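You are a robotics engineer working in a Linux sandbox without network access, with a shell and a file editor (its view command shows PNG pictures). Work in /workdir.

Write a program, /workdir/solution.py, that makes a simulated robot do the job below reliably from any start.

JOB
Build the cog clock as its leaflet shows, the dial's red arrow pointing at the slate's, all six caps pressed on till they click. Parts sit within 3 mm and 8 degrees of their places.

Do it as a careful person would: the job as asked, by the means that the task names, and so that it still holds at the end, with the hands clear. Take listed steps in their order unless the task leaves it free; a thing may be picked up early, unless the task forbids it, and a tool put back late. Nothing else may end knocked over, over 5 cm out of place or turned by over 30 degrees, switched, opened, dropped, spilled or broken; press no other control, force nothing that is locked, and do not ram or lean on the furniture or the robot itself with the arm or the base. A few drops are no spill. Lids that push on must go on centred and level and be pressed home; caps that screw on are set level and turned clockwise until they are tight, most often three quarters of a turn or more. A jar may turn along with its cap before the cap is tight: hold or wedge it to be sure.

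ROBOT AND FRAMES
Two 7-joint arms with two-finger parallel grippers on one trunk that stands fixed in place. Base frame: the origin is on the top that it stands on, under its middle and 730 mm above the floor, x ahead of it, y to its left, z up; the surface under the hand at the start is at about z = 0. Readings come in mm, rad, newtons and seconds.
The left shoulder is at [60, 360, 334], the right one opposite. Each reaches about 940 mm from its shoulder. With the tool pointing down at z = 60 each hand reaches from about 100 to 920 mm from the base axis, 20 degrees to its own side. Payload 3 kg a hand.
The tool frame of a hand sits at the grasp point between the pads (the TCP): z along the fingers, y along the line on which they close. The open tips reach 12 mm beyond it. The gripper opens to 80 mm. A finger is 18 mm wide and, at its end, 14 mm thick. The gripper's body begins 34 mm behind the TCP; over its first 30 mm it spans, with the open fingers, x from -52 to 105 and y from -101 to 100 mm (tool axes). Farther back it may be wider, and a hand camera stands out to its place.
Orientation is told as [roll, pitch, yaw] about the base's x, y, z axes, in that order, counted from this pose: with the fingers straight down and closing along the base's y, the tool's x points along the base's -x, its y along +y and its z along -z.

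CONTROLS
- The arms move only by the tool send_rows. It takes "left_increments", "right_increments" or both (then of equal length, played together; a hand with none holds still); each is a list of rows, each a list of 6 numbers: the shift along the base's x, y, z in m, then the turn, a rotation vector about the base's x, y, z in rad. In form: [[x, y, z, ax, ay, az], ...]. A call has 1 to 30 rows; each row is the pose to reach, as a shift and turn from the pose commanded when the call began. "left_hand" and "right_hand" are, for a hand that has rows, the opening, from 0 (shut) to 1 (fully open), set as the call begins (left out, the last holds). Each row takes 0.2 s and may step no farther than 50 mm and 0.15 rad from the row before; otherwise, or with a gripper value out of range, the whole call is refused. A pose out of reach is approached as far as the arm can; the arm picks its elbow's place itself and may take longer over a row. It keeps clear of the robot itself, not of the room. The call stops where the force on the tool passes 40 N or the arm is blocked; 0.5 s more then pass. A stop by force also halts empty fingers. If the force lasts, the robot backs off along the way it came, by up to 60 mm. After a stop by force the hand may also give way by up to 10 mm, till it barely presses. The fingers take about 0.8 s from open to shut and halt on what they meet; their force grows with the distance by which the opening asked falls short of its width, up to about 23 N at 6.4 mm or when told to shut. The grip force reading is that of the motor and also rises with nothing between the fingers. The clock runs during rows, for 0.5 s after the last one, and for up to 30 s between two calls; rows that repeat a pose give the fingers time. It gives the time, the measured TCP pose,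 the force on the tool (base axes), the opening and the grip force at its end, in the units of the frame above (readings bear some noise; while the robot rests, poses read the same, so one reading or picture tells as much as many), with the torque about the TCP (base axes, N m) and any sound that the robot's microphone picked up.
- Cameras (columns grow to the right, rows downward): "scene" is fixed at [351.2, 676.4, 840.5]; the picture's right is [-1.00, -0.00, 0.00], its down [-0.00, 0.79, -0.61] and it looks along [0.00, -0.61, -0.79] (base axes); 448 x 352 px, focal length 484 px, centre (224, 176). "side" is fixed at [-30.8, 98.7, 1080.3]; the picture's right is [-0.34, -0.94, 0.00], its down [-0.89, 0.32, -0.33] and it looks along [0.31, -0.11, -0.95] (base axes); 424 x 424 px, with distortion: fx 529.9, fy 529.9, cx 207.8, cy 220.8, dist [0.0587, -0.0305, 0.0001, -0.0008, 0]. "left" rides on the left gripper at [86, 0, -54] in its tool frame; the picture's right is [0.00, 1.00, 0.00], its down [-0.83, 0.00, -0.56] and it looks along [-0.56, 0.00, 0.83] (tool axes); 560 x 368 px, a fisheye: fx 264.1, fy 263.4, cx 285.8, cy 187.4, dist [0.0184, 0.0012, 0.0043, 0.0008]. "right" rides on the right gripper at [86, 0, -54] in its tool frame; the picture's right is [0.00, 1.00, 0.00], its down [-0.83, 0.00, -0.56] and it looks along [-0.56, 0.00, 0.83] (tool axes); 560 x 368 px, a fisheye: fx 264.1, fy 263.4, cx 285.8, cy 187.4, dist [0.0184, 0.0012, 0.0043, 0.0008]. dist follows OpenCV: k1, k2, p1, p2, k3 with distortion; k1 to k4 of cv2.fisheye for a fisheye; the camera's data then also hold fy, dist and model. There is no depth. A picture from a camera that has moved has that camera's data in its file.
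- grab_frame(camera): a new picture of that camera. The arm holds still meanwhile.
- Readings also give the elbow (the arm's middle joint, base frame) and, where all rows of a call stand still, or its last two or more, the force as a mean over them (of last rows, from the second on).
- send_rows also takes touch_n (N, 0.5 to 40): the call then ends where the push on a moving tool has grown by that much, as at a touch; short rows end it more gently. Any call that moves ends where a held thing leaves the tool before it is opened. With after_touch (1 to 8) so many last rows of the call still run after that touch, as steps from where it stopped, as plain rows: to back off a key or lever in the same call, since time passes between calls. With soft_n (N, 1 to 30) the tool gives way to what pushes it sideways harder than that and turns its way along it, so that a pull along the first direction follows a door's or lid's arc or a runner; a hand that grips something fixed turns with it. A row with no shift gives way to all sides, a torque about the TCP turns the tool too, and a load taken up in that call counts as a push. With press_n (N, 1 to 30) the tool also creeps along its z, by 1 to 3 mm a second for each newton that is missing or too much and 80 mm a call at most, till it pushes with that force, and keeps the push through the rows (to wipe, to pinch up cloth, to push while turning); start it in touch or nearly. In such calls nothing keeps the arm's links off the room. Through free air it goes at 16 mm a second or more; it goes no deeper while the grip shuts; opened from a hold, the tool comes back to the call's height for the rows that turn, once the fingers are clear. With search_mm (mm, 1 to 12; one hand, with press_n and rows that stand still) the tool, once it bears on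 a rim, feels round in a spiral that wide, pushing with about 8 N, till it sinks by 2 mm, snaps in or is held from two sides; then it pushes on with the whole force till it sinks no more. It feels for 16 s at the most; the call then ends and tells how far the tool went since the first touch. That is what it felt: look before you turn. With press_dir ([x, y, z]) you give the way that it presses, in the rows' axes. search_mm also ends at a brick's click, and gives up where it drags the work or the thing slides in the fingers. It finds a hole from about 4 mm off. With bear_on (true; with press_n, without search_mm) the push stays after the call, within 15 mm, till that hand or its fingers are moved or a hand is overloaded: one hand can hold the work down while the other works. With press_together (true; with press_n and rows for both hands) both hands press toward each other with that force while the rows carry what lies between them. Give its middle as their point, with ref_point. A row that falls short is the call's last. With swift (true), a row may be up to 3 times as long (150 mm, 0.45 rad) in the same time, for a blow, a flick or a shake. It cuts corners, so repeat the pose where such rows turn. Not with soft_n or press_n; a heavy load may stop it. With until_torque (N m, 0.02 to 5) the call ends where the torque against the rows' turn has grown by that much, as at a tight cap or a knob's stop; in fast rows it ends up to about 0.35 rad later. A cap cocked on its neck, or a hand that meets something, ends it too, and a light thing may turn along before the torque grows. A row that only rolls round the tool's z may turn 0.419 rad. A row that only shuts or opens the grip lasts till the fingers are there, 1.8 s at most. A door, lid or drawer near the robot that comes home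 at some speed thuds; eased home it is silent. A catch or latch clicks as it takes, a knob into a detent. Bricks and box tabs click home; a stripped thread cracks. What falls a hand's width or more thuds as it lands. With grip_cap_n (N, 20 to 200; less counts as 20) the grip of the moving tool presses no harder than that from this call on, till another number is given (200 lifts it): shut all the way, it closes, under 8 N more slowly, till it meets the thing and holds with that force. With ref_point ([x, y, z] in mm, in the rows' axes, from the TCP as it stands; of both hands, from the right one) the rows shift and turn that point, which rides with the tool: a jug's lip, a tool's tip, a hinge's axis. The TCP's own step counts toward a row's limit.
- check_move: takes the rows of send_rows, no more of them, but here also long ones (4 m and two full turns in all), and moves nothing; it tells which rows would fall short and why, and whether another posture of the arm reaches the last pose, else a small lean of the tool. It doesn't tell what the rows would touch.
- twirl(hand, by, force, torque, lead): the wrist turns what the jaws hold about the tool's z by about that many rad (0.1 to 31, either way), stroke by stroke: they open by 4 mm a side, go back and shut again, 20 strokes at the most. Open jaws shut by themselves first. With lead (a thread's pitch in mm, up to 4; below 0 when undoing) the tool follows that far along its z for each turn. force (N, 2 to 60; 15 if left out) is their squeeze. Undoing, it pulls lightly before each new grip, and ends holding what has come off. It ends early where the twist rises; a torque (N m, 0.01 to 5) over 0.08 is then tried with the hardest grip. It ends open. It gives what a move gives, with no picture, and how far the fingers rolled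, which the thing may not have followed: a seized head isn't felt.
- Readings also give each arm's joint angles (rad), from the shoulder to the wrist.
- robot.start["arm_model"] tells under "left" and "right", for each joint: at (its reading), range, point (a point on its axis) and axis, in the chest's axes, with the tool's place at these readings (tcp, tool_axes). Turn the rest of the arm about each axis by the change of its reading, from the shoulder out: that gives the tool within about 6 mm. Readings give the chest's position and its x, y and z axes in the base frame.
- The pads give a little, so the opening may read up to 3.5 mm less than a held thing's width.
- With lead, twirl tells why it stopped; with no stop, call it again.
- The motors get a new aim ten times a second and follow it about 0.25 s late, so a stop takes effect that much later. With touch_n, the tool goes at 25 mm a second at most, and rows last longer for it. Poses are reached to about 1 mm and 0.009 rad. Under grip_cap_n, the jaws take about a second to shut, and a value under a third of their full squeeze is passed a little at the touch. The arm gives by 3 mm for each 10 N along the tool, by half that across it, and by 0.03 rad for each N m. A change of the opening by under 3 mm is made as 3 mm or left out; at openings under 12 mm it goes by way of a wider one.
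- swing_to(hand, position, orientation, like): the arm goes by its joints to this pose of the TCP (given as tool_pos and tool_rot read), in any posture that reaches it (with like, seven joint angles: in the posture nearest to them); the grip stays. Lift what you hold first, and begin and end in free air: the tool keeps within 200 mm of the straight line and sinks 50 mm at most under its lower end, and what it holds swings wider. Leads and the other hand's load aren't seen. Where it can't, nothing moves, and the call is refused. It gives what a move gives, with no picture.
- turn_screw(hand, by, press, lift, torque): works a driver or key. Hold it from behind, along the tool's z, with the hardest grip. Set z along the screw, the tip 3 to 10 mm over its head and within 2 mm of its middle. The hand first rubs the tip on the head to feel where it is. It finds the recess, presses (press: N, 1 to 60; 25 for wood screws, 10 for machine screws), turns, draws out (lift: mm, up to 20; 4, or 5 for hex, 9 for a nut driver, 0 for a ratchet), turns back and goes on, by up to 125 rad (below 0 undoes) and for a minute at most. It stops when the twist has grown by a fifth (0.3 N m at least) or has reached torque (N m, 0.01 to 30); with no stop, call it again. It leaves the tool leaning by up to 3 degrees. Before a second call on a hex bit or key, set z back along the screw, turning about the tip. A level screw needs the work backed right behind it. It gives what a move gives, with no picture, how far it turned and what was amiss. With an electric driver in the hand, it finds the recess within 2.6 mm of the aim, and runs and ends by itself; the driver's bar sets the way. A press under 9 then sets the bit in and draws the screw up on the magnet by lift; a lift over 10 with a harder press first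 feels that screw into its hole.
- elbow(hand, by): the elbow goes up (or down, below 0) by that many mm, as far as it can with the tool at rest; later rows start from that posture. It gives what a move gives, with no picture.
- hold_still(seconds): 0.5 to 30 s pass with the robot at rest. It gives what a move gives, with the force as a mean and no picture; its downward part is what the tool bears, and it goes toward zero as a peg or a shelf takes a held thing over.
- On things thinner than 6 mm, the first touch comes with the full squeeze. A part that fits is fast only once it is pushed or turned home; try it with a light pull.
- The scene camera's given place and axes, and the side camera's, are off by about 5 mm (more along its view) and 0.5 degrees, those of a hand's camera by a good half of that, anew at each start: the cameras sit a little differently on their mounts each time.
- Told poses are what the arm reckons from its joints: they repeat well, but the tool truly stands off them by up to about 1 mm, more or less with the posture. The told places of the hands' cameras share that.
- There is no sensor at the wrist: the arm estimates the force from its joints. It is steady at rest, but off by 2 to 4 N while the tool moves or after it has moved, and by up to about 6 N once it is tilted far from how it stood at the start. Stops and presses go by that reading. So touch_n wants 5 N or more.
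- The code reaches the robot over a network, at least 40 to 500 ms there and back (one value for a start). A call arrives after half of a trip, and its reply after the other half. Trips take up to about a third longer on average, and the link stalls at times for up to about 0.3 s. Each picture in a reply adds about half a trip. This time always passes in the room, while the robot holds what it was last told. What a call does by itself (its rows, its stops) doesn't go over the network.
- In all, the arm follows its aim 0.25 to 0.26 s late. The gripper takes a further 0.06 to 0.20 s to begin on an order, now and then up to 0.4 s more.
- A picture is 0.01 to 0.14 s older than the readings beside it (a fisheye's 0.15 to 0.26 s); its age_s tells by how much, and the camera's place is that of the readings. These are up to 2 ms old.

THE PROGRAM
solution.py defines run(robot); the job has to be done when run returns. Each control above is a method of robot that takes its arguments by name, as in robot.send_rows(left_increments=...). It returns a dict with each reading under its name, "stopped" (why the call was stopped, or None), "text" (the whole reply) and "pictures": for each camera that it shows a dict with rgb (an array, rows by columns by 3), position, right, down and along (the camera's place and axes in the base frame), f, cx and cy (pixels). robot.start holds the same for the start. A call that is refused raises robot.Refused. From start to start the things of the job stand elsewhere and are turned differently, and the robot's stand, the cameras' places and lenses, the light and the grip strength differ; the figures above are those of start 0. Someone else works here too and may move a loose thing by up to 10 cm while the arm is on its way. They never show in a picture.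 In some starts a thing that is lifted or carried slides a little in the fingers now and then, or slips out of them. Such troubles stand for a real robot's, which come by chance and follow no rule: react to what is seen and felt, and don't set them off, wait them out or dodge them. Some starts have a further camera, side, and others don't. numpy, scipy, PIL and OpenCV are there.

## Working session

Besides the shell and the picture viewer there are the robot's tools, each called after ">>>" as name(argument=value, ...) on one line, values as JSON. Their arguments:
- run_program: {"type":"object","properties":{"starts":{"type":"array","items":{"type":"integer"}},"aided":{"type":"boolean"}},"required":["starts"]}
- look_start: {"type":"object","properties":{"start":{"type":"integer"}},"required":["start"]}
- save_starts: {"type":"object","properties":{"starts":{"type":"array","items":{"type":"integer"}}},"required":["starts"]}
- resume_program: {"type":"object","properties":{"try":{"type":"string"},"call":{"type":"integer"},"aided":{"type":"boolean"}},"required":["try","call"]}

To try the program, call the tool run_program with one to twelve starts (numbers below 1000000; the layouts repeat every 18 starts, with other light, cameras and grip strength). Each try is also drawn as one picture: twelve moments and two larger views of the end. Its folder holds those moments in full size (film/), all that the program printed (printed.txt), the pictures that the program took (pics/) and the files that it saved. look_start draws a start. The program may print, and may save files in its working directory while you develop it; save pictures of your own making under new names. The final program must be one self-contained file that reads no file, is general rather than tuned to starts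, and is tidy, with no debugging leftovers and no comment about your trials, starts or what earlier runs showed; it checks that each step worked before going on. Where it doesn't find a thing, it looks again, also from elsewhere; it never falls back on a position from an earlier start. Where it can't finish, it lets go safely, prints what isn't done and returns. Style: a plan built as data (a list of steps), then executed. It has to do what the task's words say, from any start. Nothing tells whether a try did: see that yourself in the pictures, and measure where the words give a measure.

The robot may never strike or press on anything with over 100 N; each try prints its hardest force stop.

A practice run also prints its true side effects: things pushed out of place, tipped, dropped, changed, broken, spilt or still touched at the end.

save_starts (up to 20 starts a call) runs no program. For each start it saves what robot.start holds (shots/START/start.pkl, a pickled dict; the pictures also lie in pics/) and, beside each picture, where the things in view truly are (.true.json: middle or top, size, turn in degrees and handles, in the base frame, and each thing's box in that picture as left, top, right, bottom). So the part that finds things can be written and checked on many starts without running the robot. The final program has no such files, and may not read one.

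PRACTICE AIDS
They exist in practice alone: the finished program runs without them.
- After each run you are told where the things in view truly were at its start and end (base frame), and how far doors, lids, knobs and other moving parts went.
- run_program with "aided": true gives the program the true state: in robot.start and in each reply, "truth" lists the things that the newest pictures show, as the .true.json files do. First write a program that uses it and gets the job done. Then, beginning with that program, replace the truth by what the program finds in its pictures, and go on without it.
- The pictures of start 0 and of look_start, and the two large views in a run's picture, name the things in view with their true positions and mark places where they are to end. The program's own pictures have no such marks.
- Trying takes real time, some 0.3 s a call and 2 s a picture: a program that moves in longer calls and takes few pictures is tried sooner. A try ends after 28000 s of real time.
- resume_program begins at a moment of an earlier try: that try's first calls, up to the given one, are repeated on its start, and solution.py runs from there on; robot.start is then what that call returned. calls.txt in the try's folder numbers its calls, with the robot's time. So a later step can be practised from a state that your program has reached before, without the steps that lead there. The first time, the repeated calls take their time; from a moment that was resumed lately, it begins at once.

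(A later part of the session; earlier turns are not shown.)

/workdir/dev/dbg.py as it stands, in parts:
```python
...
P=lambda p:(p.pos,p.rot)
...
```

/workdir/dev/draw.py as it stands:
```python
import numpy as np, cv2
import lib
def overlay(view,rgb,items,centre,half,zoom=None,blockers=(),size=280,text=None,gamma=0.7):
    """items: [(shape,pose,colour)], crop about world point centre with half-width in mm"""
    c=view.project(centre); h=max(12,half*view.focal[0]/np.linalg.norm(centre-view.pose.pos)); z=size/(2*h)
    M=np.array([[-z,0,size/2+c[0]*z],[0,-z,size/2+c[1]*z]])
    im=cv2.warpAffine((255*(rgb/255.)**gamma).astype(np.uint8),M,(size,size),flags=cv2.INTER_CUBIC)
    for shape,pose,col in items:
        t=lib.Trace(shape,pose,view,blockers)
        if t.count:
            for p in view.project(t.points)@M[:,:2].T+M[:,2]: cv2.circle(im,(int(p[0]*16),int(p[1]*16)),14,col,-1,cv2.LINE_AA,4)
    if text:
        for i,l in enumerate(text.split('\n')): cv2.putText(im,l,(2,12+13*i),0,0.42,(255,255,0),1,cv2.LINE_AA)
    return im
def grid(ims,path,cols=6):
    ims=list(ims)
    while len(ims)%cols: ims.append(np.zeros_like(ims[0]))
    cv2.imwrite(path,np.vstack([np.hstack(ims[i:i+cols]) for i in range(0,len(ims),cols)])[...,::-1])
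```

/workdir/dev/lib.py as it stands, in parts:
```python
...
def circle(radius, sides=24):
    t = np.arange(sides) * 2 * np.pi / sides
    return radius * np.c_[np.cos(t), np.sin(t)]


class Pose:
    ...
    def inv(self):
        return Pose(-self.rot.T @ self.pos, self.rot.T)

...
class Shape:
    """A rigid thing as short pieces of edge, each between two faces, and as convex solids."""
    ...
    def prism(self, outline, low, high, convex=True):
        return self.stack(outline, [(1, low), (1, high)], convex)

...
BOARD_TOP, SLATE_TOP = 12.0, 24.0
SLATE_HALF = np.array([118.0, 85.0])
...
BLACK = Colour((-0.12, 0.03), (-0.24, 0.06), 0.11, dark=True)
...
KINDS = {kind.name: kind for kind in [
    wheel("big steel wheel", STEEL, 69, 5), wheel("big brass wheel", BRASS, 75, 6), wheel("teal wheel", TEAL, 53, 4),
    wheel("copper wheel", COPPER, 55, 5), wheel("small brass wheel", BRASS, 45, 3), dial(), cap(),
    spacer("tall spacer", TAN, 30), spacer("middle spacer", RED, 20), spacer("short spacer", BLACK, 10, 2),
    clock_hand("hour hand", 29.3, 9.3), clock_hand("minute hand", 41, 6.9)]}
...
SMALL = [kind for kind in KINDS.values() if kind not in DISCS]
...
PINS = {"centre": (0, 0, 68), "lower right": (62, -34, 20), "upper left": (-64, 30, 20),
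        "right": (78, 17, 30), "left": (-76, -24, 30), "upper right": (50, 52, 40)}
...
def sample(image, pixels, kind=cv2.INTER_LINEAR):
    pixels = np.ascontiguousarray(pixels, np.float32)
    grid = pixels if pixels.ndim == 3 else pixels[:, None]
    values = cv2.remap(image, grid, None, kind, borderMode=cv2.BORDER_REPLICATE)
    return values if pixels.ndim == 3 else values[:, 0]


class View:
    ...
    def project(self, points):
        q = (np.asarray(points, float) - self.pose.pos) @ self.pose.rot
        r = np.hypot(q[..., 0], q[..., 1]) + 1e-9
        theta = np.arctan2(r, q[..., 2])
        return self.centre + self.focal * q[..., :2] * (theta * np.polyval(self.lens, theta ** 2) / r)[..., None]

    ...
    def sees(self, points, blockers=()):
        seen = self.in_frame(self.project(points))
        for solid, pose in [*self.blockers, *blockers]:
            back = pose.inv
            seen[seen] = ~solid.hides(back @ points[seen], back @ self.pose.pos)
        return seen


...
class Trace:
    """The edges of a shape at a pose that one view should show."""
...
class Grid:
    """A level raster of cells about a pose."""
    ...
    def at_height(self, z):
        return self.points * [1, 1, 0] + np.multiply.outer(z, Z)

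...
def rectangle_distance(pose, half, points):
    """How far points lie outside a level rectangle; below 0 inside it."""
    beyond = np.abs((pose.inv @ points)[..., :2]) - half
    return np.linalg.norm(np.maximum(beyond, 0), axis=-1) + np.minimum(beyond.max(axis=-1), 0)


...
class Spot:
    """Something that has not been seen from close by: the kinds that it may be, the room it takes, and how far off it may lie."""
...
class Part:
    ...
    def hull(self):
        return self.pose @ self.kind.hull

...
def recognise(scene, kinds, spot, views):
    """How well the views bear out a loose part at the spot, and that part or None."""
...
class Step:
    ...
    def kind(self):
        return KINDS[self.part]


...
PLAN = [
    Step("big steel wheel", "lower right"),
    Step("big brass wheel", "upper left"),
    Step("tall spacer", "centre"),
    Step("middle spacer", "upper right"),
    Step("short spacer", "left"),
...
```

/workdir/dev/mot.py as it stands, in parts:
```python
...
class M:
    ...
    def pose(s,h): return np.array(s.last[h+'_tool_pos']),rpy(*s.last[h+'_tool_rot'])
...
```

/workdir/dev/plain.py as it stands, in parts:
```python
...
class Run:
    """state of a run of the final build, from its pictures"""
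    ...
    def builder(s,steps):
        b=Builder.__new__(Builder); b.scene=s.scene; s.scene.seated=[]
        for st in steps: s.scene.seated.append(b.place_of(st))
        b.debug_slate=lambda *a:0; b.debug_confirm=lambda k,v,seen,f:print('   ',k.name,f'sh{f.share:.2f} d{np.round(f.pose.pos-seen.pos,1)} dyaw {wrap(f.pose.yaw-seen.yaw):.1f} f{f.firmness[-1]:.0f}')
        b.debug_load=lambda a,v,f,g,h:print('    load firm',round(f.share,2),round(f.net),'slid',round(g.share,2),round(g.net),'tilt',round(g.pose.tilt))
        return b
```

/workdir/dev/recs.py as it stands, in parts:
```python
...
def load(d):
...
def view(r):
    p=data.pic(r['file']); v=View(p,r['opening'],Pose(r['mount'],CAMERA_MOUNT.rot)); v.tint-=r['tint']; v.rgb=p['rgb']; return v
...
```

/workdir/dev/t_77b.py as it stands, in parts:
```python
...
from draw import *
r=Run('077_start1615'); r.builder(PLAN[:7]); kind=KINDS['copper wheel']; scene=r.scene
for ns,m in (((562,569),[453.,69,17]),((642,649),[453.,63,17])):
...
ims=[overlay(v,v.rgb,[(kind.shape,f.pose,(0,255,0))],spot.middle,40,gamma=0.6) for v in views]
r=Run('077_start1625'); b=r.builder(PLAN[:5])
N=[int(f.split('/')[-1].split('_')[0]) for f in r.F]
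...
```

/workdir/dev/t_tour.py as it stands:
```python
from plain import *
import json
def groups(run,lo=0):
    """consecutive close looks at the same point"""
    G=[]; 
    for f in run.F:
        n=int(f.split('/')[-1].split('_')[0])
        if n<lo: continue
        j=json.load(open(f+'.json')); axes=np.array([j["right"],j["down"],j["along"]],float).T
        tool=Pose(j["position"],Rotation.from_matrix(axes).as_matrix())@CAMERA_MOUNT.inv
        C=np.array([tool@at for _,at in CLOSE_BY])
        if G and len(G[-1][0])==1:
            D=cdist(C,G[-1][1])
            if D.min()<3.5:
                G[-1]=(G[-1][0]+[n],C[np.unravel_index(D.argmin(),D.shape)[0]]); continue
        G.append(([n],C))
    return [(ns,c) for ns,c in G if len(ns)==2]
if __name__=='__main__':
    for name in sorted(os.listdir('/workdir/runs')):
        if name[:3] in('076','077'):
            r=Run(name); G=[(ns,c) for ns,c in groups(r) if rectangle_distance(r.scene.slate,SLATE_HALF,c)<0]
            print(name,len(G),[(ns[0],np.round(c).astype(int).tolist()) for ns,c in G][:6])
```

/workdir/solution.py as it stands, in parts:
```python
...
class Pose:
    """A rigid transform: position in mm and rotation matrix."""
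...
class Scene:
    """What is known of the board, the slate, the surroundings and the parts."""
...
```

```bash
cd /workdir && cp dev/final_077.py solution.py && grep -h "DROP\|STUCK\|TROUBLE" runs/078_*/log.txt | cut -c1-130 | head -70; cd dev && cat > t_dk.py <<'EOF'
from recs import *
from draw import *
def scene_of(r):
    sc=Scene.__new__(Scene); sc.slate=r['slate']; sc.seated=r['seated']; sc.loose=[]; sc.board=Pose(*r['board'][0]); sc.board_half=r['board'][1]; return sc
def cases():
    out=[]
    for d in sorted(glob.glob('/workdir/runs/078_*')):
        R=load(d); cur=None; others=[]
        for r in R:
            if r['what']=='dropped':
                cur=dict(run=d[-4:],name=r['name'],scene=scene_of(r),wide=[],close=[],at=np.r_[r['middle'][:2],29],others=list(others)); out.append(cur); others.append(cur)
            if r['what']=='data':
                c=np.array(r['true']['centre'],float)
                cur['close' if np.allclose(r['middle'],c) else 'wide'].append(r)
                T=[t for t in r['truth'] if r['name'] in t['name']]
                cur['true']=min(T,key=lambda t:np.linalg.norm(c-t['centre']),default=r['true']); cur['moved']=np.linalg.norm(c-cur['true']['centre'])
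                cur['truth']=r['truth']
    return [c for c in out if len(c['close'])==3]
if __name__=='__main__':
    C=cases(); ims=[]; print(len(C),C[0]['true'])
    for i,c in enumerate(C):
        v=view(c['close'][0]); ims.append(overlay(v,v.rgb,[],np.array(c['true']['centre'],float),32,size=200,text=f"{i} {c['run']} {c['name'][:5]} t{c['true']['tilt']} m{c['moved']:.0f}",gamma=0.6))
    grid(ims,'/workdir/view/a.png',9)
EOF
python t_dk.py
```

```text
  TROUBLE the big brass wheel has jammed or tipped on its pin
DROP short spacer [396.8, -149.2, 59.7] ([398.0, -103.0, 32.0], 90)
DROP short spacer [335.7, -145.3, 59.7] ([335.0, -143.0, 31.0], 17)
DROP hour hand [402.9, -99.6, 58.3] ([439.0, -106.0, 30.0], 90)
DROP minute hand [394.5, -88.2, 60.3] ([406.0, -104.0, 30.0], 90)
DROP short spacer [329.8, -146.4, 59.9] ([320.0, -163.0, 32.0], 90)
DROP short spacer [338.6, -114.8, 59.3] ([325.0, -117.0, 32.0], 0)
DROP hour hand [288.7, -89.2, 57.8] ([287.0, -84.0, 32.0], 12)
DROP minute hand [391.2, -109.6, 117.4] ([387.0, -136.0, 29.0], 180)
  TROUBLE the middle spacer has jammed or tipped on its pin
DROP short spacer [380.2, -130.5, 79.1] ([351.0, -161.0, 29.0], 0)
TROUBLE the short spacer slipped out of the fingers
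DROP hour hand [394.9, -37.2, 83.1] ([390.0, 1.0, 37.0], 53)
DROP minute hand [338.8, -85.3, 58.5] ([349.0, -101.0, 32.0], 0)
DROP short spacer [292.3, 60.2, 58.2] ([294.0, 66.0, 32.0], 90)
DROP short spacer [372.0, 73.1, 59.4] ([374.0, 77.0, 32.0], 90)
DROP hour hand [349.4, -22.8, 76.6] ([387.0, -116.0, 18.0], 90)
DROP minute hand [404.0, 70.5, 58.0] ([398.0, 85.0, 29.0], 90)
  TROUBLE the big brass wheel slipped out of the fingers
  TROUBLE the tall spacer slipped out of the fingers
DROP short spacer [321.6, 4.9, 59.2] ([344.0, -8.0, 29.0], 180)
DROP short spacer [356.6, -11.1, 118.7] ([343.0, -7.0, 29.0], 180)
DROP hour hand [413.6, -69.0, 77.3] ([426.0, -150.0, 17.0], 0)
DROP minute hand [318.5, 35.4, 58.1] ([338.0, 66.0, 29.0], 0)
DROP short spacer [322.7, -45.6, 119.5] ([352.0, -97.0, 29.0], 0)
DROP short spacer [347.4, 7.3, 79.4] ([360.0, -9.0, 31.0], 18)
DROP hour hand [364.5, -38.9, 58.5] ([382.0, -24.0, 29.0], 0)
DROP minute hand [354.7, -80.2, 59.2] ([335.0, -100.0, 29.0], 180)
DROP short spacer [425.2, 53.2, 77.1] ([403.0, 66.0, 32.0], 90)
TROUBLE the short spacer does not show where it was
DROP hour hand [359.9, 12.1, 101.6] ([362.0, -99.0, 17.0], 0)
STUCK no minute hand is to be found
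DROP short spacer [413.6, 56.4, 58.6] ([417.0, 65.0, 32.0], 90)
DROP short spacer [382.7, 4.6, 96.4] ([420.0, 26.0, 32.0], 90)
DROP hour hand [387.6, 77.0, 60.2] ([387.0, 102.0, 31.0], 90)
DROP minute hand [408.0, 58.0, 60.7] ([401.0, 65.0, 29.0], 116)
DROP short spacer [359.7, -115.7, 60.1] ([330.0, -142.0, 29.0], 180)
DROP short spacer [407.7, -40.8, 58.5] ([412.0, 11.0, 17.0], 180)
DROP hour hand [449.4, -62.0, 79.1] ([430.0, -135.0, 29.0], 180)
DROP minute hand [306.5, -77.2, 76.9] ([287.0, -75.0, 33.0], 21)
DROP short spacer [404.7, 11.8, 58.8] ([442.0, 13.0, 29.0], 180)
DROP short spacer [345.7, -69.4, 57.4] ([373.0, -86.0, 29.0], 180)
DROP hour hand [395.0, -74.5, 80.3] ([442.0, -29.0, 29.0], 0)
DROP minute hand [315.8, 33.9, 59.1] ([270.0, 65.0, 24.0], 90)
  TROUBLE the big brass wheel slipped out of the fingers
DROP short spacer [425.1, 29.9, 59.6] ([419.0, -1.0, 29.0], 180)
DROP short spacer [428.3, -3.8, 118.8] ([419.0, -1.0, 29.0], 180)
DROP hour hand [430.9, -67.5, 79.0] ([457.0, -56.0, 29.0], 180)
DROP minute hand [489.1, 57.5, 58.0] ([488.0, 79.0, 29.0], 0)
  TROUBLE the big steel wheel slipped out of the fingers
  TROUBLE the middle spacer has jammed or tipped on its pin
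DROP short spacer [393.2, 17.3, 83.5] ([410.0, 47.0, 29.0], 180)
DROP short spacer [296.9, -20.0, 59.2] ([277.0, -46.0, 32.0], 93)
DROP hour hand [263.0, -34.4, 59.6] ([266.0, -40.0, 38.0], 77)
DROP minute hand [389.4, 10.1, 81.3] ([382.0, 46.0, 29.0], 180)
45 {'name': 'short spacer', 'centre': [398.0, -103.0, 32.0], 'size': [16.0, 16.0, 10.0], 'yaw': -90.0, 'tilt': 90, 'foot_top_z': [23.0, 41.0]}
```

View /workdir/view/a.png

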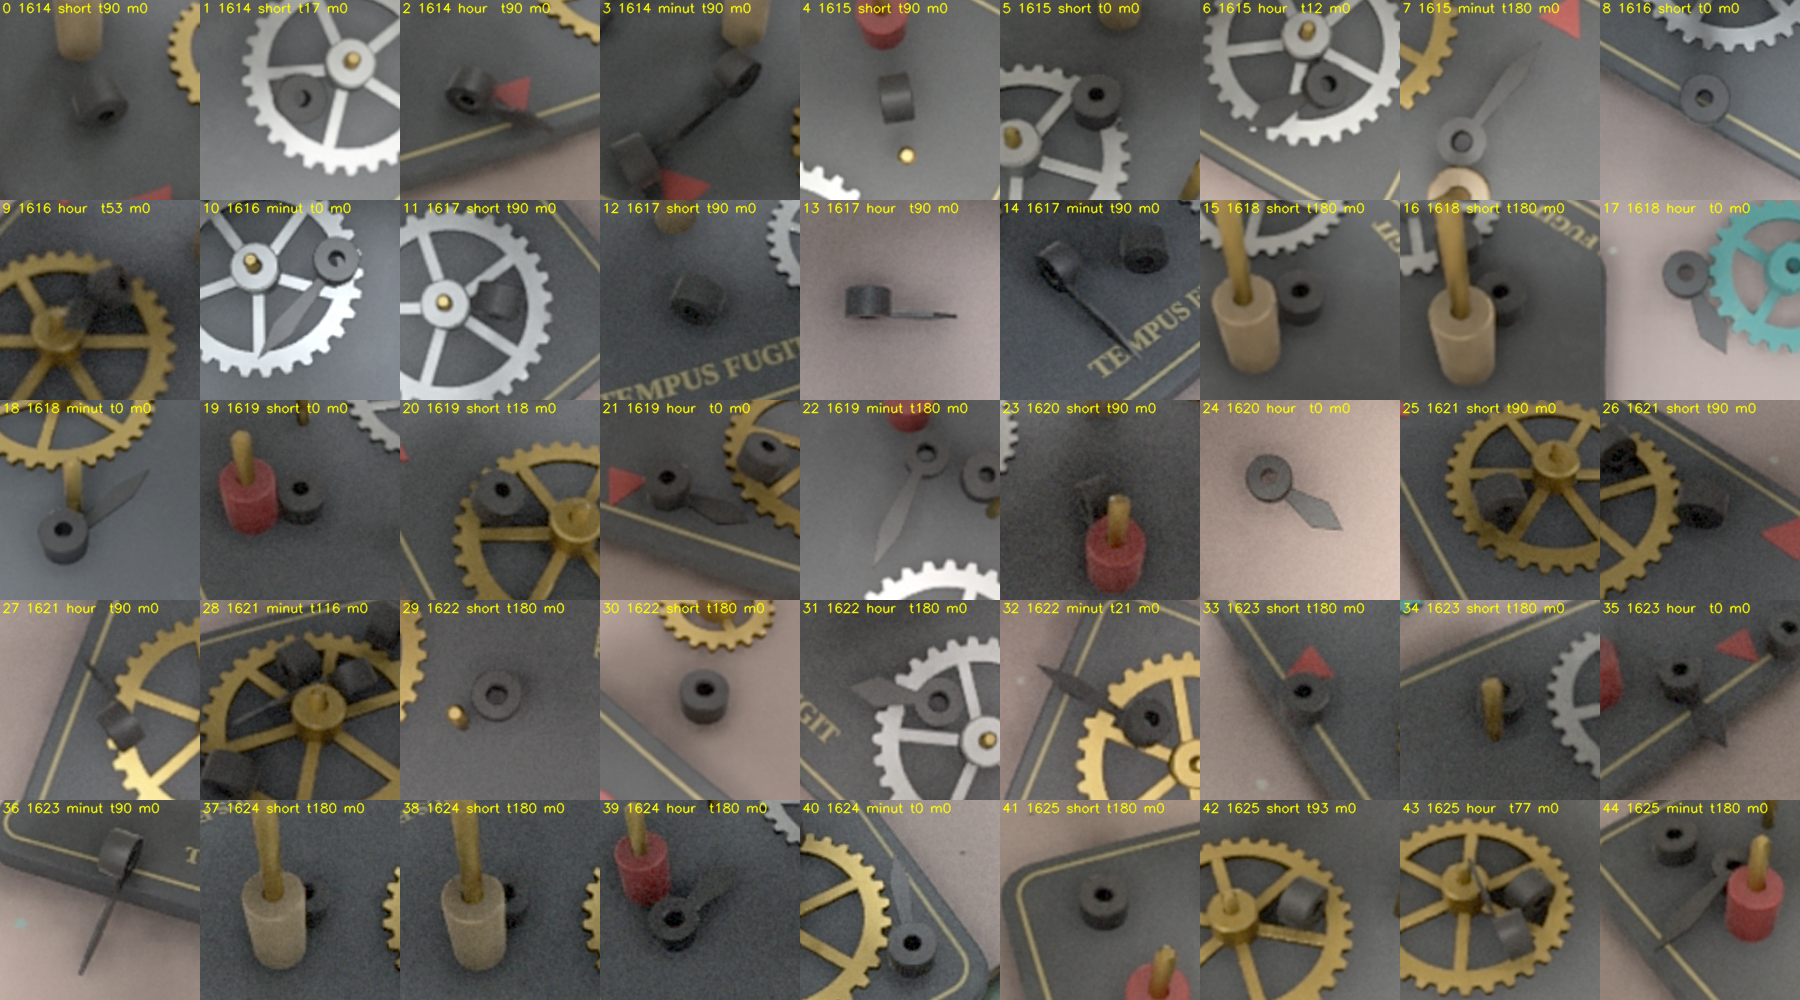

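```bash
cd /workdir && grep -v "^  slate\|^  load\|^  entry\|^  bottom\|^  seated\|^  confirm\|NEAR" runs/078_start1620/log.txt | sed -n 14,60p | cut -c1-200; grep -h "minute\|hour" runs/075_start1602/log.txt | grep examine | cut -c1-200
```

```text
 examine 153 p25 [154.0, 178.6, 5.0] 10 -> ('tall spacer', [155.8, 176.5, 15.0], 'e[0.9, 0.5, 0.0] tilt 0/0 ey 0.0') 1s
 take 172 tall spacer 96 ('right', 14.8, 'hub', [0.8, 0.0, 19.6], 'tilt', 12, 'yaw', -177, 'j', [0.5, 0.1, 2.2]) p26 sh0.63 d[-1.2, -0.0] 1s
  # 183 send_rows {'touch_n': 8} [364.9, 34.0, 58.0] F [0.0, -0.3, -0.1] w 14.8 touch 
STEP 187 middle spacer upper right t 242 cpu 14
 examine 206 p31 [271.1, 328.6, 17.0] 10 -> ('middle spacer', [271.7, 327.4, 22.0], 'e[0.8, 0.4, 0.0] tilt 0/0 ey 0.0') 1s
 take 224 middle spacer 96 ('right', 15.1, 'hub', [-0.1, 0.0, 8.2], 'tilt', 25, 'yaw', -31, 'j', [0.9, 0.1, 1.5]) p32 sh0.91 d[-0.4, -0.4] 1s
 examine 250 p37 [280.4, -120.6, 17.0] 10 -> ('hour hand', [277.3, -124.1, 16.5], 'e[1.6, -0.0, -0.5] tilt 0/0 ey -0.4') 3s
 examine 269 p39 [213.1, 296.1, 17.0] 10 -> ('short spacer', [212.9, 296.3, 17.0], 'e[0.9, 0.3, 0.0] tilt 0/0 ey 0.0') 3s
 take 283 short spacer 2632 ('left', 14.6, 'hub', [-8.0, -0.0, 10.0], 'tilt', 53, 'yaw', -49, 'j', [0.2, -0.2, 2.8]) p40 sh0.65 d[-0.3, -0.1] 9s
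DROP short spacer [425.2, 53.2, 77.1] ([403.0, 66.0, 32.0], 90)
 examine 339 p49 [183.9, -71.3, 5.0] 10 -> ('short spacer', [186.7, -72.1, 8.6], 'tilt 82') 6s
  pre-grasp p50 sh0.20 d[2.0, -1.1]
TROUBLE the short spacer does not show where it was
 take 367 hour hand 258 ('right', 13.8, 'hub', [6.2, -0.0, 9.6], 'tilt', 22, 'yaw', 176, 'j', [0.2, 0.0, 2.8]) p51 sh0.44 d[-1.3, -0.3] 2s
DROP hour hand [359.9, 12.1, 101.6] ([362.0, -99.0, 17.0], 0)
 examine 428 p59 [206.5, 262.2, 17.0] 10 -> ('short spacer', [206.0, 263.3, 17.0], 'e[1.0, 0.3, 0.0] tilt 0/0 ey 0.0') 4s
 stock 503 16 slate [362.3, 33.7, 24.0] -4.1
 examine 516 p74 [206.4, 263.0, 17.0] 10 -> ('short spacer', [205.9, 263.2, 17.0], 'e[0.9, 0.2, 0.0] tilt 0/0 ey 0.0') 3s
 examine 542 p77 [366.7, -99.0, 17.0] 10 -> ('hour hand', [373.6, -99.5, 16.5], 'e[0.8, 0.4, -0.5] tilt 0/0 ey -0.7') 4s
 examine 568 p80 [184.1, -71.3, 5.0] 10 -> ('short spacer', [186.5, -72.7, 8.2], 'tilt 88') 6s
 stock 644 15 slate [362.1, 33.6, 24.0] -4.2
 examine 657 p95 [483.7, 317.8, 17.0] 10 -> ('copper wheel', [486.7, 318.3, 18.0], 'e[0.7, 0.3, 0.0] tilt 0/0 ey 0.0') 3s
 examine 671 p97 [505.7, 209.8, 17.0] 10 -> ('small brass wheel', [505.6, 210.4, 18.0], 'e[0.6, 0.4, 0.0] tilt 0/0 ey -0.6') 3s
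 examine 690 p99 [217.1, 199.6, 17.0] 10 -> ('cap', [217.9, 198.3, 18.0], 'e[1.0, 0.3, 0.0] tilt 0/0 ey 0.0') 2s
 examine 711 p102 [403.0, 66.0, 32.0] 10 -> None 4s
 examine 730 p104 [155.9, 243.6, 5.0] 10 -> ('cap', [157.4, 241.8, 6.0], 'tilt 0') 3s
 examine 740 p106 [206.4, 262.9, 17.0] 10 -> ('short spacer', [205.7, 263.1, 17.0], 'e[0.8, 0.1, 0.0] tilt 0/0 ey 0.0') 3s
 examine 759 p108 [367.0, -99.0, 17.0] 10 -> ('hour hand', [373.7, -99.7, 16.5], 'e[0.9, 0.2, -0.5] tilt 0/0 ey -0.8') 3s
 examine 778 p110 [192.7, 126.7, 14.8] 10 -> ('cap', [195.6, 126.1, 18.0], 'e[0.6, 0.1, 0.0] tilt 0/0 ey 0.0') 3s
 examine 797 p112 [252.0, -237.1, 17.0] 10 -> ('cap', [253.0, -236.8, 18.0], 'tilt 0') 2s
 examine 811 p114 [423.9, -290.2, 17.0] 10 -> ('teal wheel', [423.8, -289.7, 18.0], 'e[0.8, 0.3, 0.0] tilt 0/0 ey -0.5') 3s
 examine 821 p116 [335.9, -292.2, 17.0] 10 -> ('dial', [336.1, -292.2, 18.0], 'e[1.1, -0.2, 0.0] tilt 0/0 ey 0.0') 3s
 examine 835 p118 [206.3, -254.4, 17.0] 10 -> ('cap', [206.9, -255.0, 18.0], 'tilt 0') 2s
 examine 845 p120 [196.2, -197.7, 17.0] 10 -> ('cap', [197.9, -198.9, 18.0], 'e[0.9, 0.1, 0.0] tilt 0/0 ey 0.0') 3s
 examine 871 p123 [183.7, -71.4, 5.0] 10 -> ('short spacer', [186.5, -72.9, 8.2], 'tilt 88') 9s
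 examine 890 p125 [510.9, -357.0, 17.0] 10 -> None 3s
 examine 904 p127 [360.0, 5.7, 28.5] 34 -> None 5s
 examine 914 p129 [364.1, 61.5, 28.5] 34 -> None 5s
 examine 928 p131 [304.2, 9.7, 28.5] 34 -> None 6s
 examine 938 p133 [308.2, 65.6, 31.5] 34 -> None 4s
 examine 959 p136 [415.9, 1.6, 31.5] 34 -> None 7s
 examine 969 p138 [420.0, 57.5, 28.5] 34 -> None 6s
 examine 983 p140 [274.2, -16.2, 28.5] 34 -> None 4s
 examine 997 p142 [278.3, 39.7, 31.5] 34 -> None 6s
 examine 1007 p144 [282.4, 95.5, 31.5] 34 -> None 7s
 examine 1021 p146 [330.1, -20.2, 28.5] 34 -> None 3s
 examine 1033 p148 [334.1, 35.6, 28.5] 34 -> None 5s
 examine 232 p35 [282.3, -118.1, 17.0] 10 -> ('hour hand', [277.8, -123.1, 16.5], 'tilt 0') 3s
 examine 348 p47 [183.9, -69.5, 5.0] 10 -> ('minute hand', [187.1, -72.0, 7.5], 'tilt 90') 4s
 examine 989 p118 [368.8, 488.3, 8.9] 12 -> ('minute hand', [371.8, 489.3, 4.5], 'tilt 0') 2s
```

```bash
cd /workdir/dev && cat > t_dk2.py <<'EOF'
from t_dk import *
from t_tour import groups, Run
from multiprocessing import Pool
import time
DARK=[k for k in SMALL if k.colour.dark]
def jobs():
    J=[]
    for i,c in enumerate(cases()):
        t=np.array(c['true']['centre'],float); sc=c['scene']
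        if rectangle_distance(sc.slate,SLATE_HALF,t)>3 or i in(16,38): continue
        T=[(x['name'],np.array(x['centre'],float)) for x in c['truth'] if 'short' in x['name'] or 'hand' in x['name']]
        rng=np.random.default_rng(i); m=np.r_[t[:2]+rng.uniform(-15,15,2),29]
        J.append(dict(id=f'{i}c',name=c['name'],scene=sc,views=c['close'],middle=m,true=t,T=T,tilt=c['true']['tilt']))
        if np.abs(c['at']-t)[:2].max()<32 and len(c['wide'])==2:
            J.append(dict(id=f'{i}w',name=c['name'],scene=sc,views=c['wide']+c['close'][1:2],middle=c['at'],true=t,T=T,tilt=c['true']['tilt']))
    for name,steps,true in(('077_start1625',5,[406,4,32]),('077_start1615',7,None),('076_start1603',5,[355.4,-15.8,29])):
        r=Run(name); r.builder(PLAN[:steps]); 
        if steps==7: r.scene.unseated=list
        for ns,c in groups(r,400 if steps==5 else 800):
            if rectangle_distance(r.scene.slate,SLATE_HALF,c)<0:
                t=np.array(true,float) if true and np.abs(c-true)[:2].max()<36 else None
                J.append(dict(id=f'{name[-4:]}.{ns[0]}',name='short spacer',scene=r.scene,views=[(r,n) for n in ns],middle=np.r_[c[:2],29],true=t,T=[('short spacer',np.array(true,float))] if true else [],tilt=0))
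    return J
def getview(x): return x[0].view(x[1]) if isinstance(x,tuple) else view(x)
def centre(p): return p.pose@((p.kind.hull.min(0)+p.kind.hull.max(0))/2)
def verdict(j,p):
    if not p: return 'none'
    if j['true'] is not None and np.linalg.norm(centre(p)-j['true'])<4: return 'TRUE'
    for n,c in j['T']:
        d=np.linalg.norm(p.middle-c); want={'short spacer':0,'hour hand':10.9,'minute hand':16.7}[n]
        if abs(d-want)<3.5: return 'hub' if j['true'] is not None and np.allclose(c,j['true']) else 'other'
    return 'FALSE'
def one(i):
    j=J[i]; V=[getview(x) for x in j['views']]; k=KINDS[j['name']]; spot=Spot([k],j['middle'],None,1,34); t=time.process_time()
    net,p=recognise(j['scene'],[k],spot,V[:2]); first=net,verdict(j,p)
    if p and len(V)>2: net,p=recognise(j['scene'],[k],replace(spot,middle=p.middle,spread=10),V)
    return j['id'],j['name'][:5],j['true'] is not None,first,(net,verdict(j,p)),p and np.round(p.middle,1),p and round(p.pose.tilt),j['tilt'],time.process_time()-t
J=jobs()
def evaluate(sel=lambda j:True,full=False):
    with Pool(2) as P: R=P.map(one,[i for i,j in enumerate(J) if sel(j)],1)
    for fam in('short','hour ','minut'):
        rows=[r for r in R if r[1]==fam]
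        if rows: print(fam)
        for v in('TRUE','hub','other','FALSE','none'):
            sel=[r for r in rows if r[4][1]==v and (v!='none' or r[2])]
            if sel: print('  ',v,len(sel),' '.join(f"{r[0]}{'*' if r[2] and v=='FALSE' else ''}:{r[3][0]:.0f}/{r[4][0]:.0f}" for r in sorted(sel,key=lambda r:-r[4][0])))
    print('time',round(np.mean([r[-1] for r in R]),1),round(max(r[-1] for r in R),1))
    return R
if __name__=='__main__': evaluate()
EOF
time python t_dk2.py
```

```text
short
   TRUE 29 8w:101/132 29w:77/108 5w:74/100 4c:61/90 8c:49/89 4w:52/82 1c:40/80 37w:34/70 29c:33/70 5c:65/63 37c:23/61 1w:35/56 41c:40/55 15c:39/53 15w:28/48 19c:33/46 12w:31/38 41w:8/29 20w:4/21 0c:4/17 1603.424:13/13 1603.859:13/13 20c:12/5 23w:-3/3 12c:15/-3 1625.1202:-4/-4 1625.1041:-10/-10 23c:-9/-12 11w:0/-22
   FALSE 10 1615.935:-3/-3 1615.908:-11/-11 1625.551*:-13/-13 1625.999:-14/-14 1615.879:-28/-28 1615.1101:-30/-30 1615.950:-36/-36 1625.1157:-38/-38 1603.881:-38/-38 34c*:-23/-64
   none 8 11c:0/0 25c:0/0 25w:0/0 26c:0/0 33c:0/0 34w:-26/0 42c:0/0 42w:0/0
hour 
   TRUE 6 6c:38/85 6w:74/83 21c:35/72 35c:37/61 31c:16/53 21w:42/34
   hub 1 39c:-26/-12
   FALSE 1 39w*:-45/-43
   none 6 2c:0/0 9c:0/0 27c:0/0 27w:-25/0 43c:0/0 43w:0/0
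minut
   TRUE 8 18c:131/187 10c:92/140 10w:63/123 40w:42/79 3w:28/48 40c:36/46 3c:29/29 7c:-51/-30
   other 1 22c:-12/-49
   none 10 7w:0/0 14c:0/0 14w:-25/0 18w:0/0 22w:0/0 28c:0/0 28w:0/0 32c:0/0 32w:0/0 44c:0/0
time 4.7 8.8
real	4m31.493s
user	8m40.370s
sys	0m1.284s
```

```bash
cd /workdir/dev && cat > t_dk3.py <<'EOF'
from t_dk2 import *
ims=[]
for j in J:
    if j['id'] in('0c','11c','12c','22c','25c','26c','33c','34c','42c','7c','14c','1625.551'):
        v=getview(j['views'][1]); c=j['true']
        mag=np.sqrt(sum((s**2).sum(2) for s in v.slopes)); br=np.sqrt(sum(s[...,0]**2 for s in v.slopes))
        p=v.project(c).astype(int); w=(slice(p[1]-60,p[1]+60),slice(p[0]-60,p[0]+60))
        print(j['id'],'noise all',np.percentile(mag[w],25).round(3),'bright',np.percentile(br[w],25).round(3))
        ims+=[overlay(v,v.rgb,[],c,30,size=200,text=j['id'],gamma=0.6),overlay(v,np.dstack([np.clip(br/0.08,0,1)*255]*3),[],c,30,size=200,gamma=1),overlay(v,np.dstack([np.clip(mag/0.3,0,1)*255,(mag>0.12)*255.,(mag>0.18)*255.]),[],c,30,size=200,gamma=1)]
grid(ims,'/workdir/view/a.png',9)
EOF
python t_dk3.py
```

```text
0c noise all 0.023 bright 0.01
7c noise all 0.019 bright 0.009
11c noise all 0.033 bright 0.017
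12c noise all 0.028 bright 0.012
14c noise all 0.033 bright 0.015
22c noise all 0.03 bright 0.015
25c noise all 0.032 bright 0.014
26c noise all 0.038 bright 0.017
33c noise all 0.032 bright 0.014
34c noise all 0.032 bright 0.015
42c noise all 0.028 bright 0.013
1625.551 noise all 0.031 bright 0.014
```

View /workdir/view/a.png

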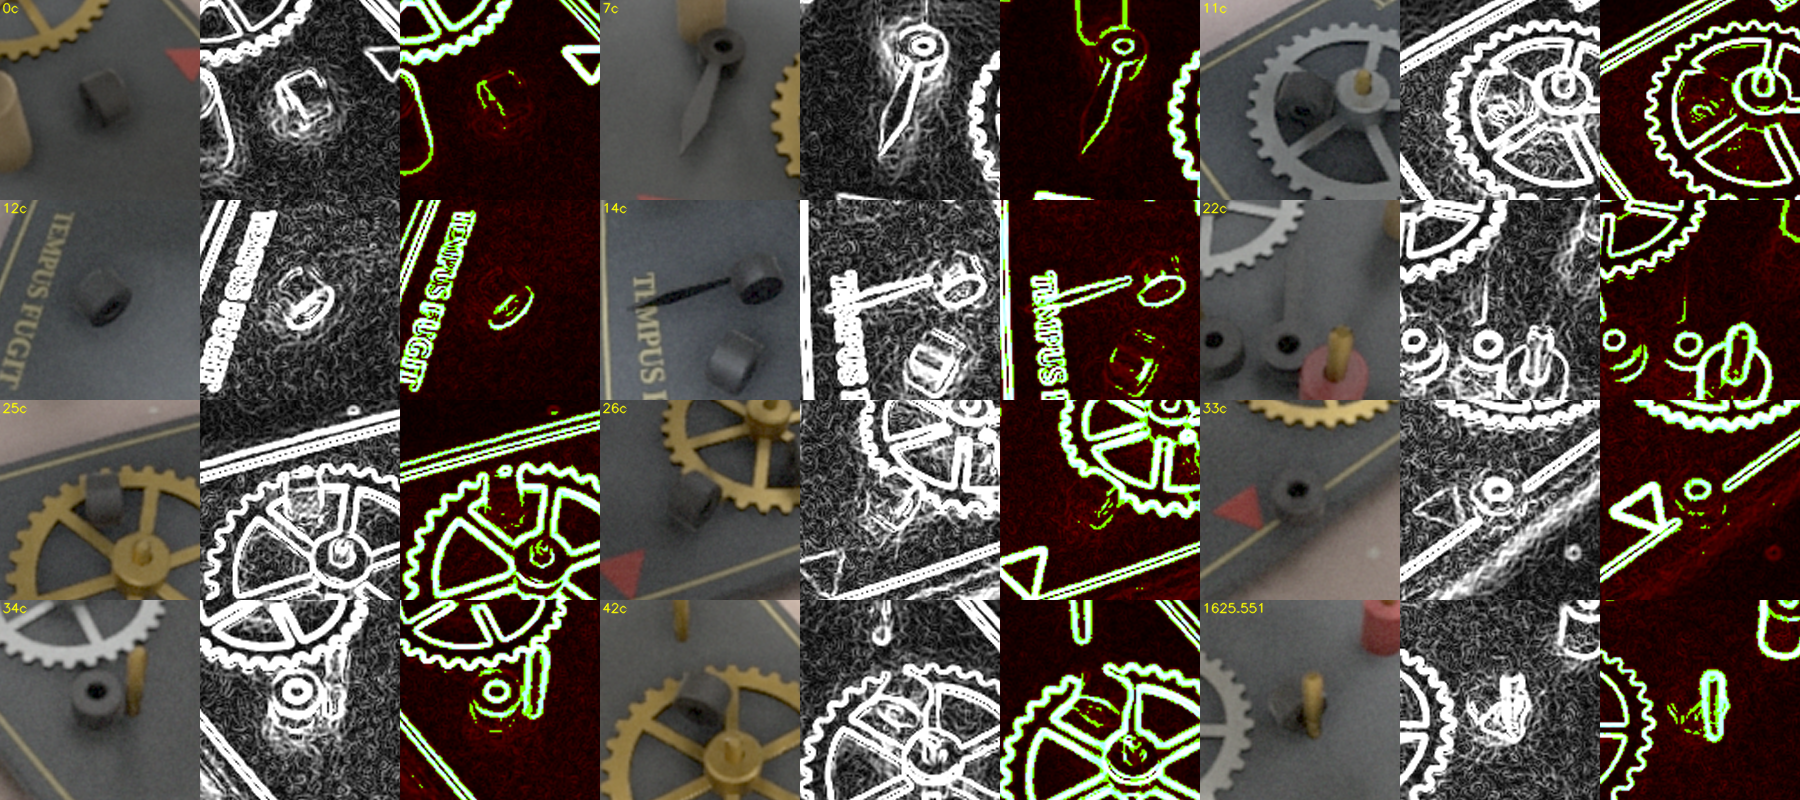

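```bash
cd /workdir/dev && cat > t_dk4.py <<'EOF'
import t_dk2
from t_dk2 import *
from copy import copy
P=dict(lift=0.55,off=0.22,clip=0.035,gain=1.0,grow=5,least=0.27,pins=1,blur=1.0,fam='short')
for a in sys.argv[1:]:
    k,v=a.split('='); P[k]=type(P[k])(v)
def subdued(view,points):
    colours=cv2.GaussianBlur(np.float32(np.dstack([view.tint,view.light])),(0,0),P['blur'])
    ground=sample(colours,view.project(points))
    base=np.median(ground[ground[:,2]<np.median(ground[:,2])+0.15],axis=0)
    foreign=(colours[...,2]>base[2]+P['lift'])|(np.linalg.norm(colours[...,:2]-base[:2],axis=2)>P['off'])&(colours[...,2]>base[2]-0.5)
    near=cv2.dilate(np.uint8(foreign),np.ones((P['grow'],)*2))>0
    size=np.sqrt(sum((s**2).sum(2) for s in view.slopes))
    twin=copy(view); twin.dim=True; twin.foreign=foreign
    peak=cv2.dilate(size,np.ones((5,5)))
    twin.slopes=[np.float32(np.where(near[...,None],s*P['clip']/np.maximum(peak,0.1)[...,None],s*[P['gain'],0,0])) for s in view.slopes]
    twin.tint=np.float32(np.where(foreign[...,None],0.1,BLACK.dull))
    return twin
_ev=Trace.evidence
def evidence(s,*a):
    if getattr(s.view,'dim',0): s.colour=replace(s.colour,dark=False)
    return _ev(s,*a)
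Trace.evidence=evidence
PIN_SOLIDS=[Shape().prism(circle(2.8,8)+(x,y),0,h).solids[0] for x,y,h in PINS.values()]
_bl=Scene.blockers
def blockers(s,places=None): return _bl(s,places)+[(p,s.slate) for p in PIN_SOLIDS if P['pins']]
Scene.blockers=blockers
_rec=recognise
def rec(scene,kinds,spot,views):
    pts=Grid(Pose(spot.middle),(-50,-50),(50,50),3).at_height(SLATE_TOP).reshape(-1,3); pts=pts[scene.ground(pts)==SLATE_TOP]
    return _rec(scene,kinds,spot,[subdued(v,pts[v.sees(pts,scene.blockers())]) for v in views])
t_dk2.recognise=rec
if __name__=='__main__': evaluate(lambda j:j['name'][:5] in P['fam'])
EOF
time python t_dk4.py
```

```text
short
   TRUE 34 8w:88/121 29w:78/120 4w:64/98 4c:65/94 29c:55/91 5w:67/85 8c:46/77 37w:39/77 15w:48/73 41c:52/72 19c:47/68 12w:45/67 15c:54/66 37c:30/66 5c:55/65 41w:42/60 23w:27/51 33c:10/48 34w:15/47 34c:28/45 11w:29/41 0c:7/40 12c:40/38 1603.859:33/33 23c:37/33 1603.424:31/31 1625.1041:28/28 1625.1202:26/26 1w:22/23 1c:6/15 11c:7/10 20c:8/8 25c:-21/-38 25w:-27/-40
   FALSE 8 1615.908:4/4 1625.1157:-13/-13 1625.551*:-13/-13 20w*:11/-15 1603.881:-29/-29 1625.1114:-29/-29 1615.975:-34/-34 1625.999:-34/-34
   none 3 26c:0/0 42c:-30/0 42w:-27/0
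time 4.3 7.2
real	2m53.549s
user	5m29.169s
sys	0m0.748s
```

```bash
cd /workdir/dev && for a in "clip=0.055" "grow=3 gain=1.3" "clip=0.05 gain=1.4 grow=7"; do echo "== $a"; python t_dk4.py $a | sed -E 's/TRUE ([0-9]+)( [^ ]+){22}/TRUE \1 …/'; done
```

```text
== clip=0.055
short
   TRUE 37 … 0c:7/40 12c:40/38 1w:29/38 23c:37/36 1603.424:35/35 1603.859:34/34 1625.1041:28/28 1625.1202:27/27 20c:20/26 1c:13/22 11c:10/13 26c:-2/-8 25c:-11/-23 25w:-16/-26 42c:-26/-38
   other 1 1625.1157:-13/-13
   FALSE 8 1615.908:8/8 1625.551*:-8/-8 1615.1111:-9/-9 1625.1114:-28/-28 1603.881:-30/-30 1625.999:-32/-32 1615.975:-33/-33 1615.1058:-39/-39
   none 1 42w:-20/0
time 4.2 7.2
== grow=3 gain=1.3
short
   TRUE 36 … 0c:19/60 12c:55/57 11w:44/52 23c:47/48 1603.859:47/47 1625.1041:41/41 1603.424:40/40 11c:16/39 1625.1202:38/38 20c:22/35 26c:11/13 25c:-6/-14 42w:-19/-32 25w:-8/-32
   other 1 1625.1157:1/1
   FALSE 14 20w*:29/17 1615.908:16/16 1625.551*:11/11 1603.881:-20/-20 1625.1029:-20/-20 1625.1114:-22/-22 1615.1101:-24/-24 1615.935:-24/-24 1615.975:-24/-24 1625.999:-24/-24 1615.950:-27/-27 1615.1014:-27/-27 1615.1058:-37/-37 1625.975:-40/-40
   none 1 42c:-14/0
time 4.2 6.8
== clip=0.05 gain=1.4 grow=7
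short
   TRUE 35 … 23c:47/47 1c:11/45 1603.859:45/45 1603.424:40/40 1625.1041:40/40 1625.1202:37/37 1w:36/21 20c:12/19 1625.551:13/13 26c:8/8 11w:43/2 25c:-15/-25 25w:-28/-32
   other 1 1625.1157:31/31
   FALSE 9 1615.908:18/18 11c*:8/0 20w*:11/-14 1615.1111:-15/-15 1603.881:-16/-16 1615.975:-22/-22 1625.999:-24/-24 1615.1058:-31/-31 1625.1029:-35/-35
   none 2 42c:-23/0 42w:-26/0
time 3.6 6.2
```

```bash
cd /workdir/dev && cat > t_dk5.py <<'EOF'
import sys
ids=sys.argv.pop(1).split(',')
from t_dk4 import *
ims=[]
for j in J:
    if j['id'] in ids:
        V=[getview(x) for x in j['views']]; k=KINDS[j['name']]; spot=Spot([k],j['middle'],None,1,34)
        net,p=rec(j['scene'],[k],spot,V[:2]); c=j['true'] if j['true'] is not None else p.middle
        print(j['id'],round(net),p and (np.round(p.middle,1),round(p.pose.tilt),np.round(j['scene'].slate.inv@p.middle)),j['true'],j['tilt'])
        pts=Grid(Pose(spot.middle),(-50,-50),(50,50),3).at_height(SLATE_TOP).reshape(-1,3); pts=pts[j['scene'].ground(pts)==SLATE_TOP]
        for v in V[:2]:
            t=subdued(v,pts[v.sees(pts,j['scene'].blockers())])
            ims+=[overlay(v,v.rgb,[(k.shape,p.pose,(0,255,0))] if p else [],c,32,size=220,text=j['id'],gamma=0.6),overlay(v,np.where(t.foreign[...,None],[0,0,160],v.rgb),[],c,32,size=220,gamma=0.6)]
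grid(ims,'/workdir/view/a.png',8)
EOF
python t_dk5.py 1615.908,1625.551,20w,42c,25c,1615.1111,1603.881,1625.1157 clip=0.05 gain=1.3
```

```text
20w 24 (array([360.1, -10.8,  34.1]), 17, array([-42.,  45.,  10.])) [360.  -9.  31.] 18
25c -7 (array([416.6,  64.4,  35. ]), 90, array([-66.,  54.,  11.])) [417.  65.  32.] 90
42c -22 (array([275.8, -46.7,  35. ]), 90, array([-67.,   9.,  11.])) [277. -46.  32.] 93
1625.551 2 (array([407.5, -28.1,  32. ]), 0, array([ 63., -16.,   8.])) [406.   4.  32.] 0
1625.1157 -2 (array([402.3,   2.4,  35. ]), 90, array([68., 14., 11.])) None 0
1615.908 17 (array([433.6, -59.7,  36.1]), 0, array([-76., -24.,  12.])) None 0
1615.1111 -16 (array([ 342.8, -175.6,   44.4]), 0, array([50., 52., 20.])) None 0
1603.881 -22 (array([357.3, -22.4,  33.9]), 82, array([20., -6., 10.])) None 0
```

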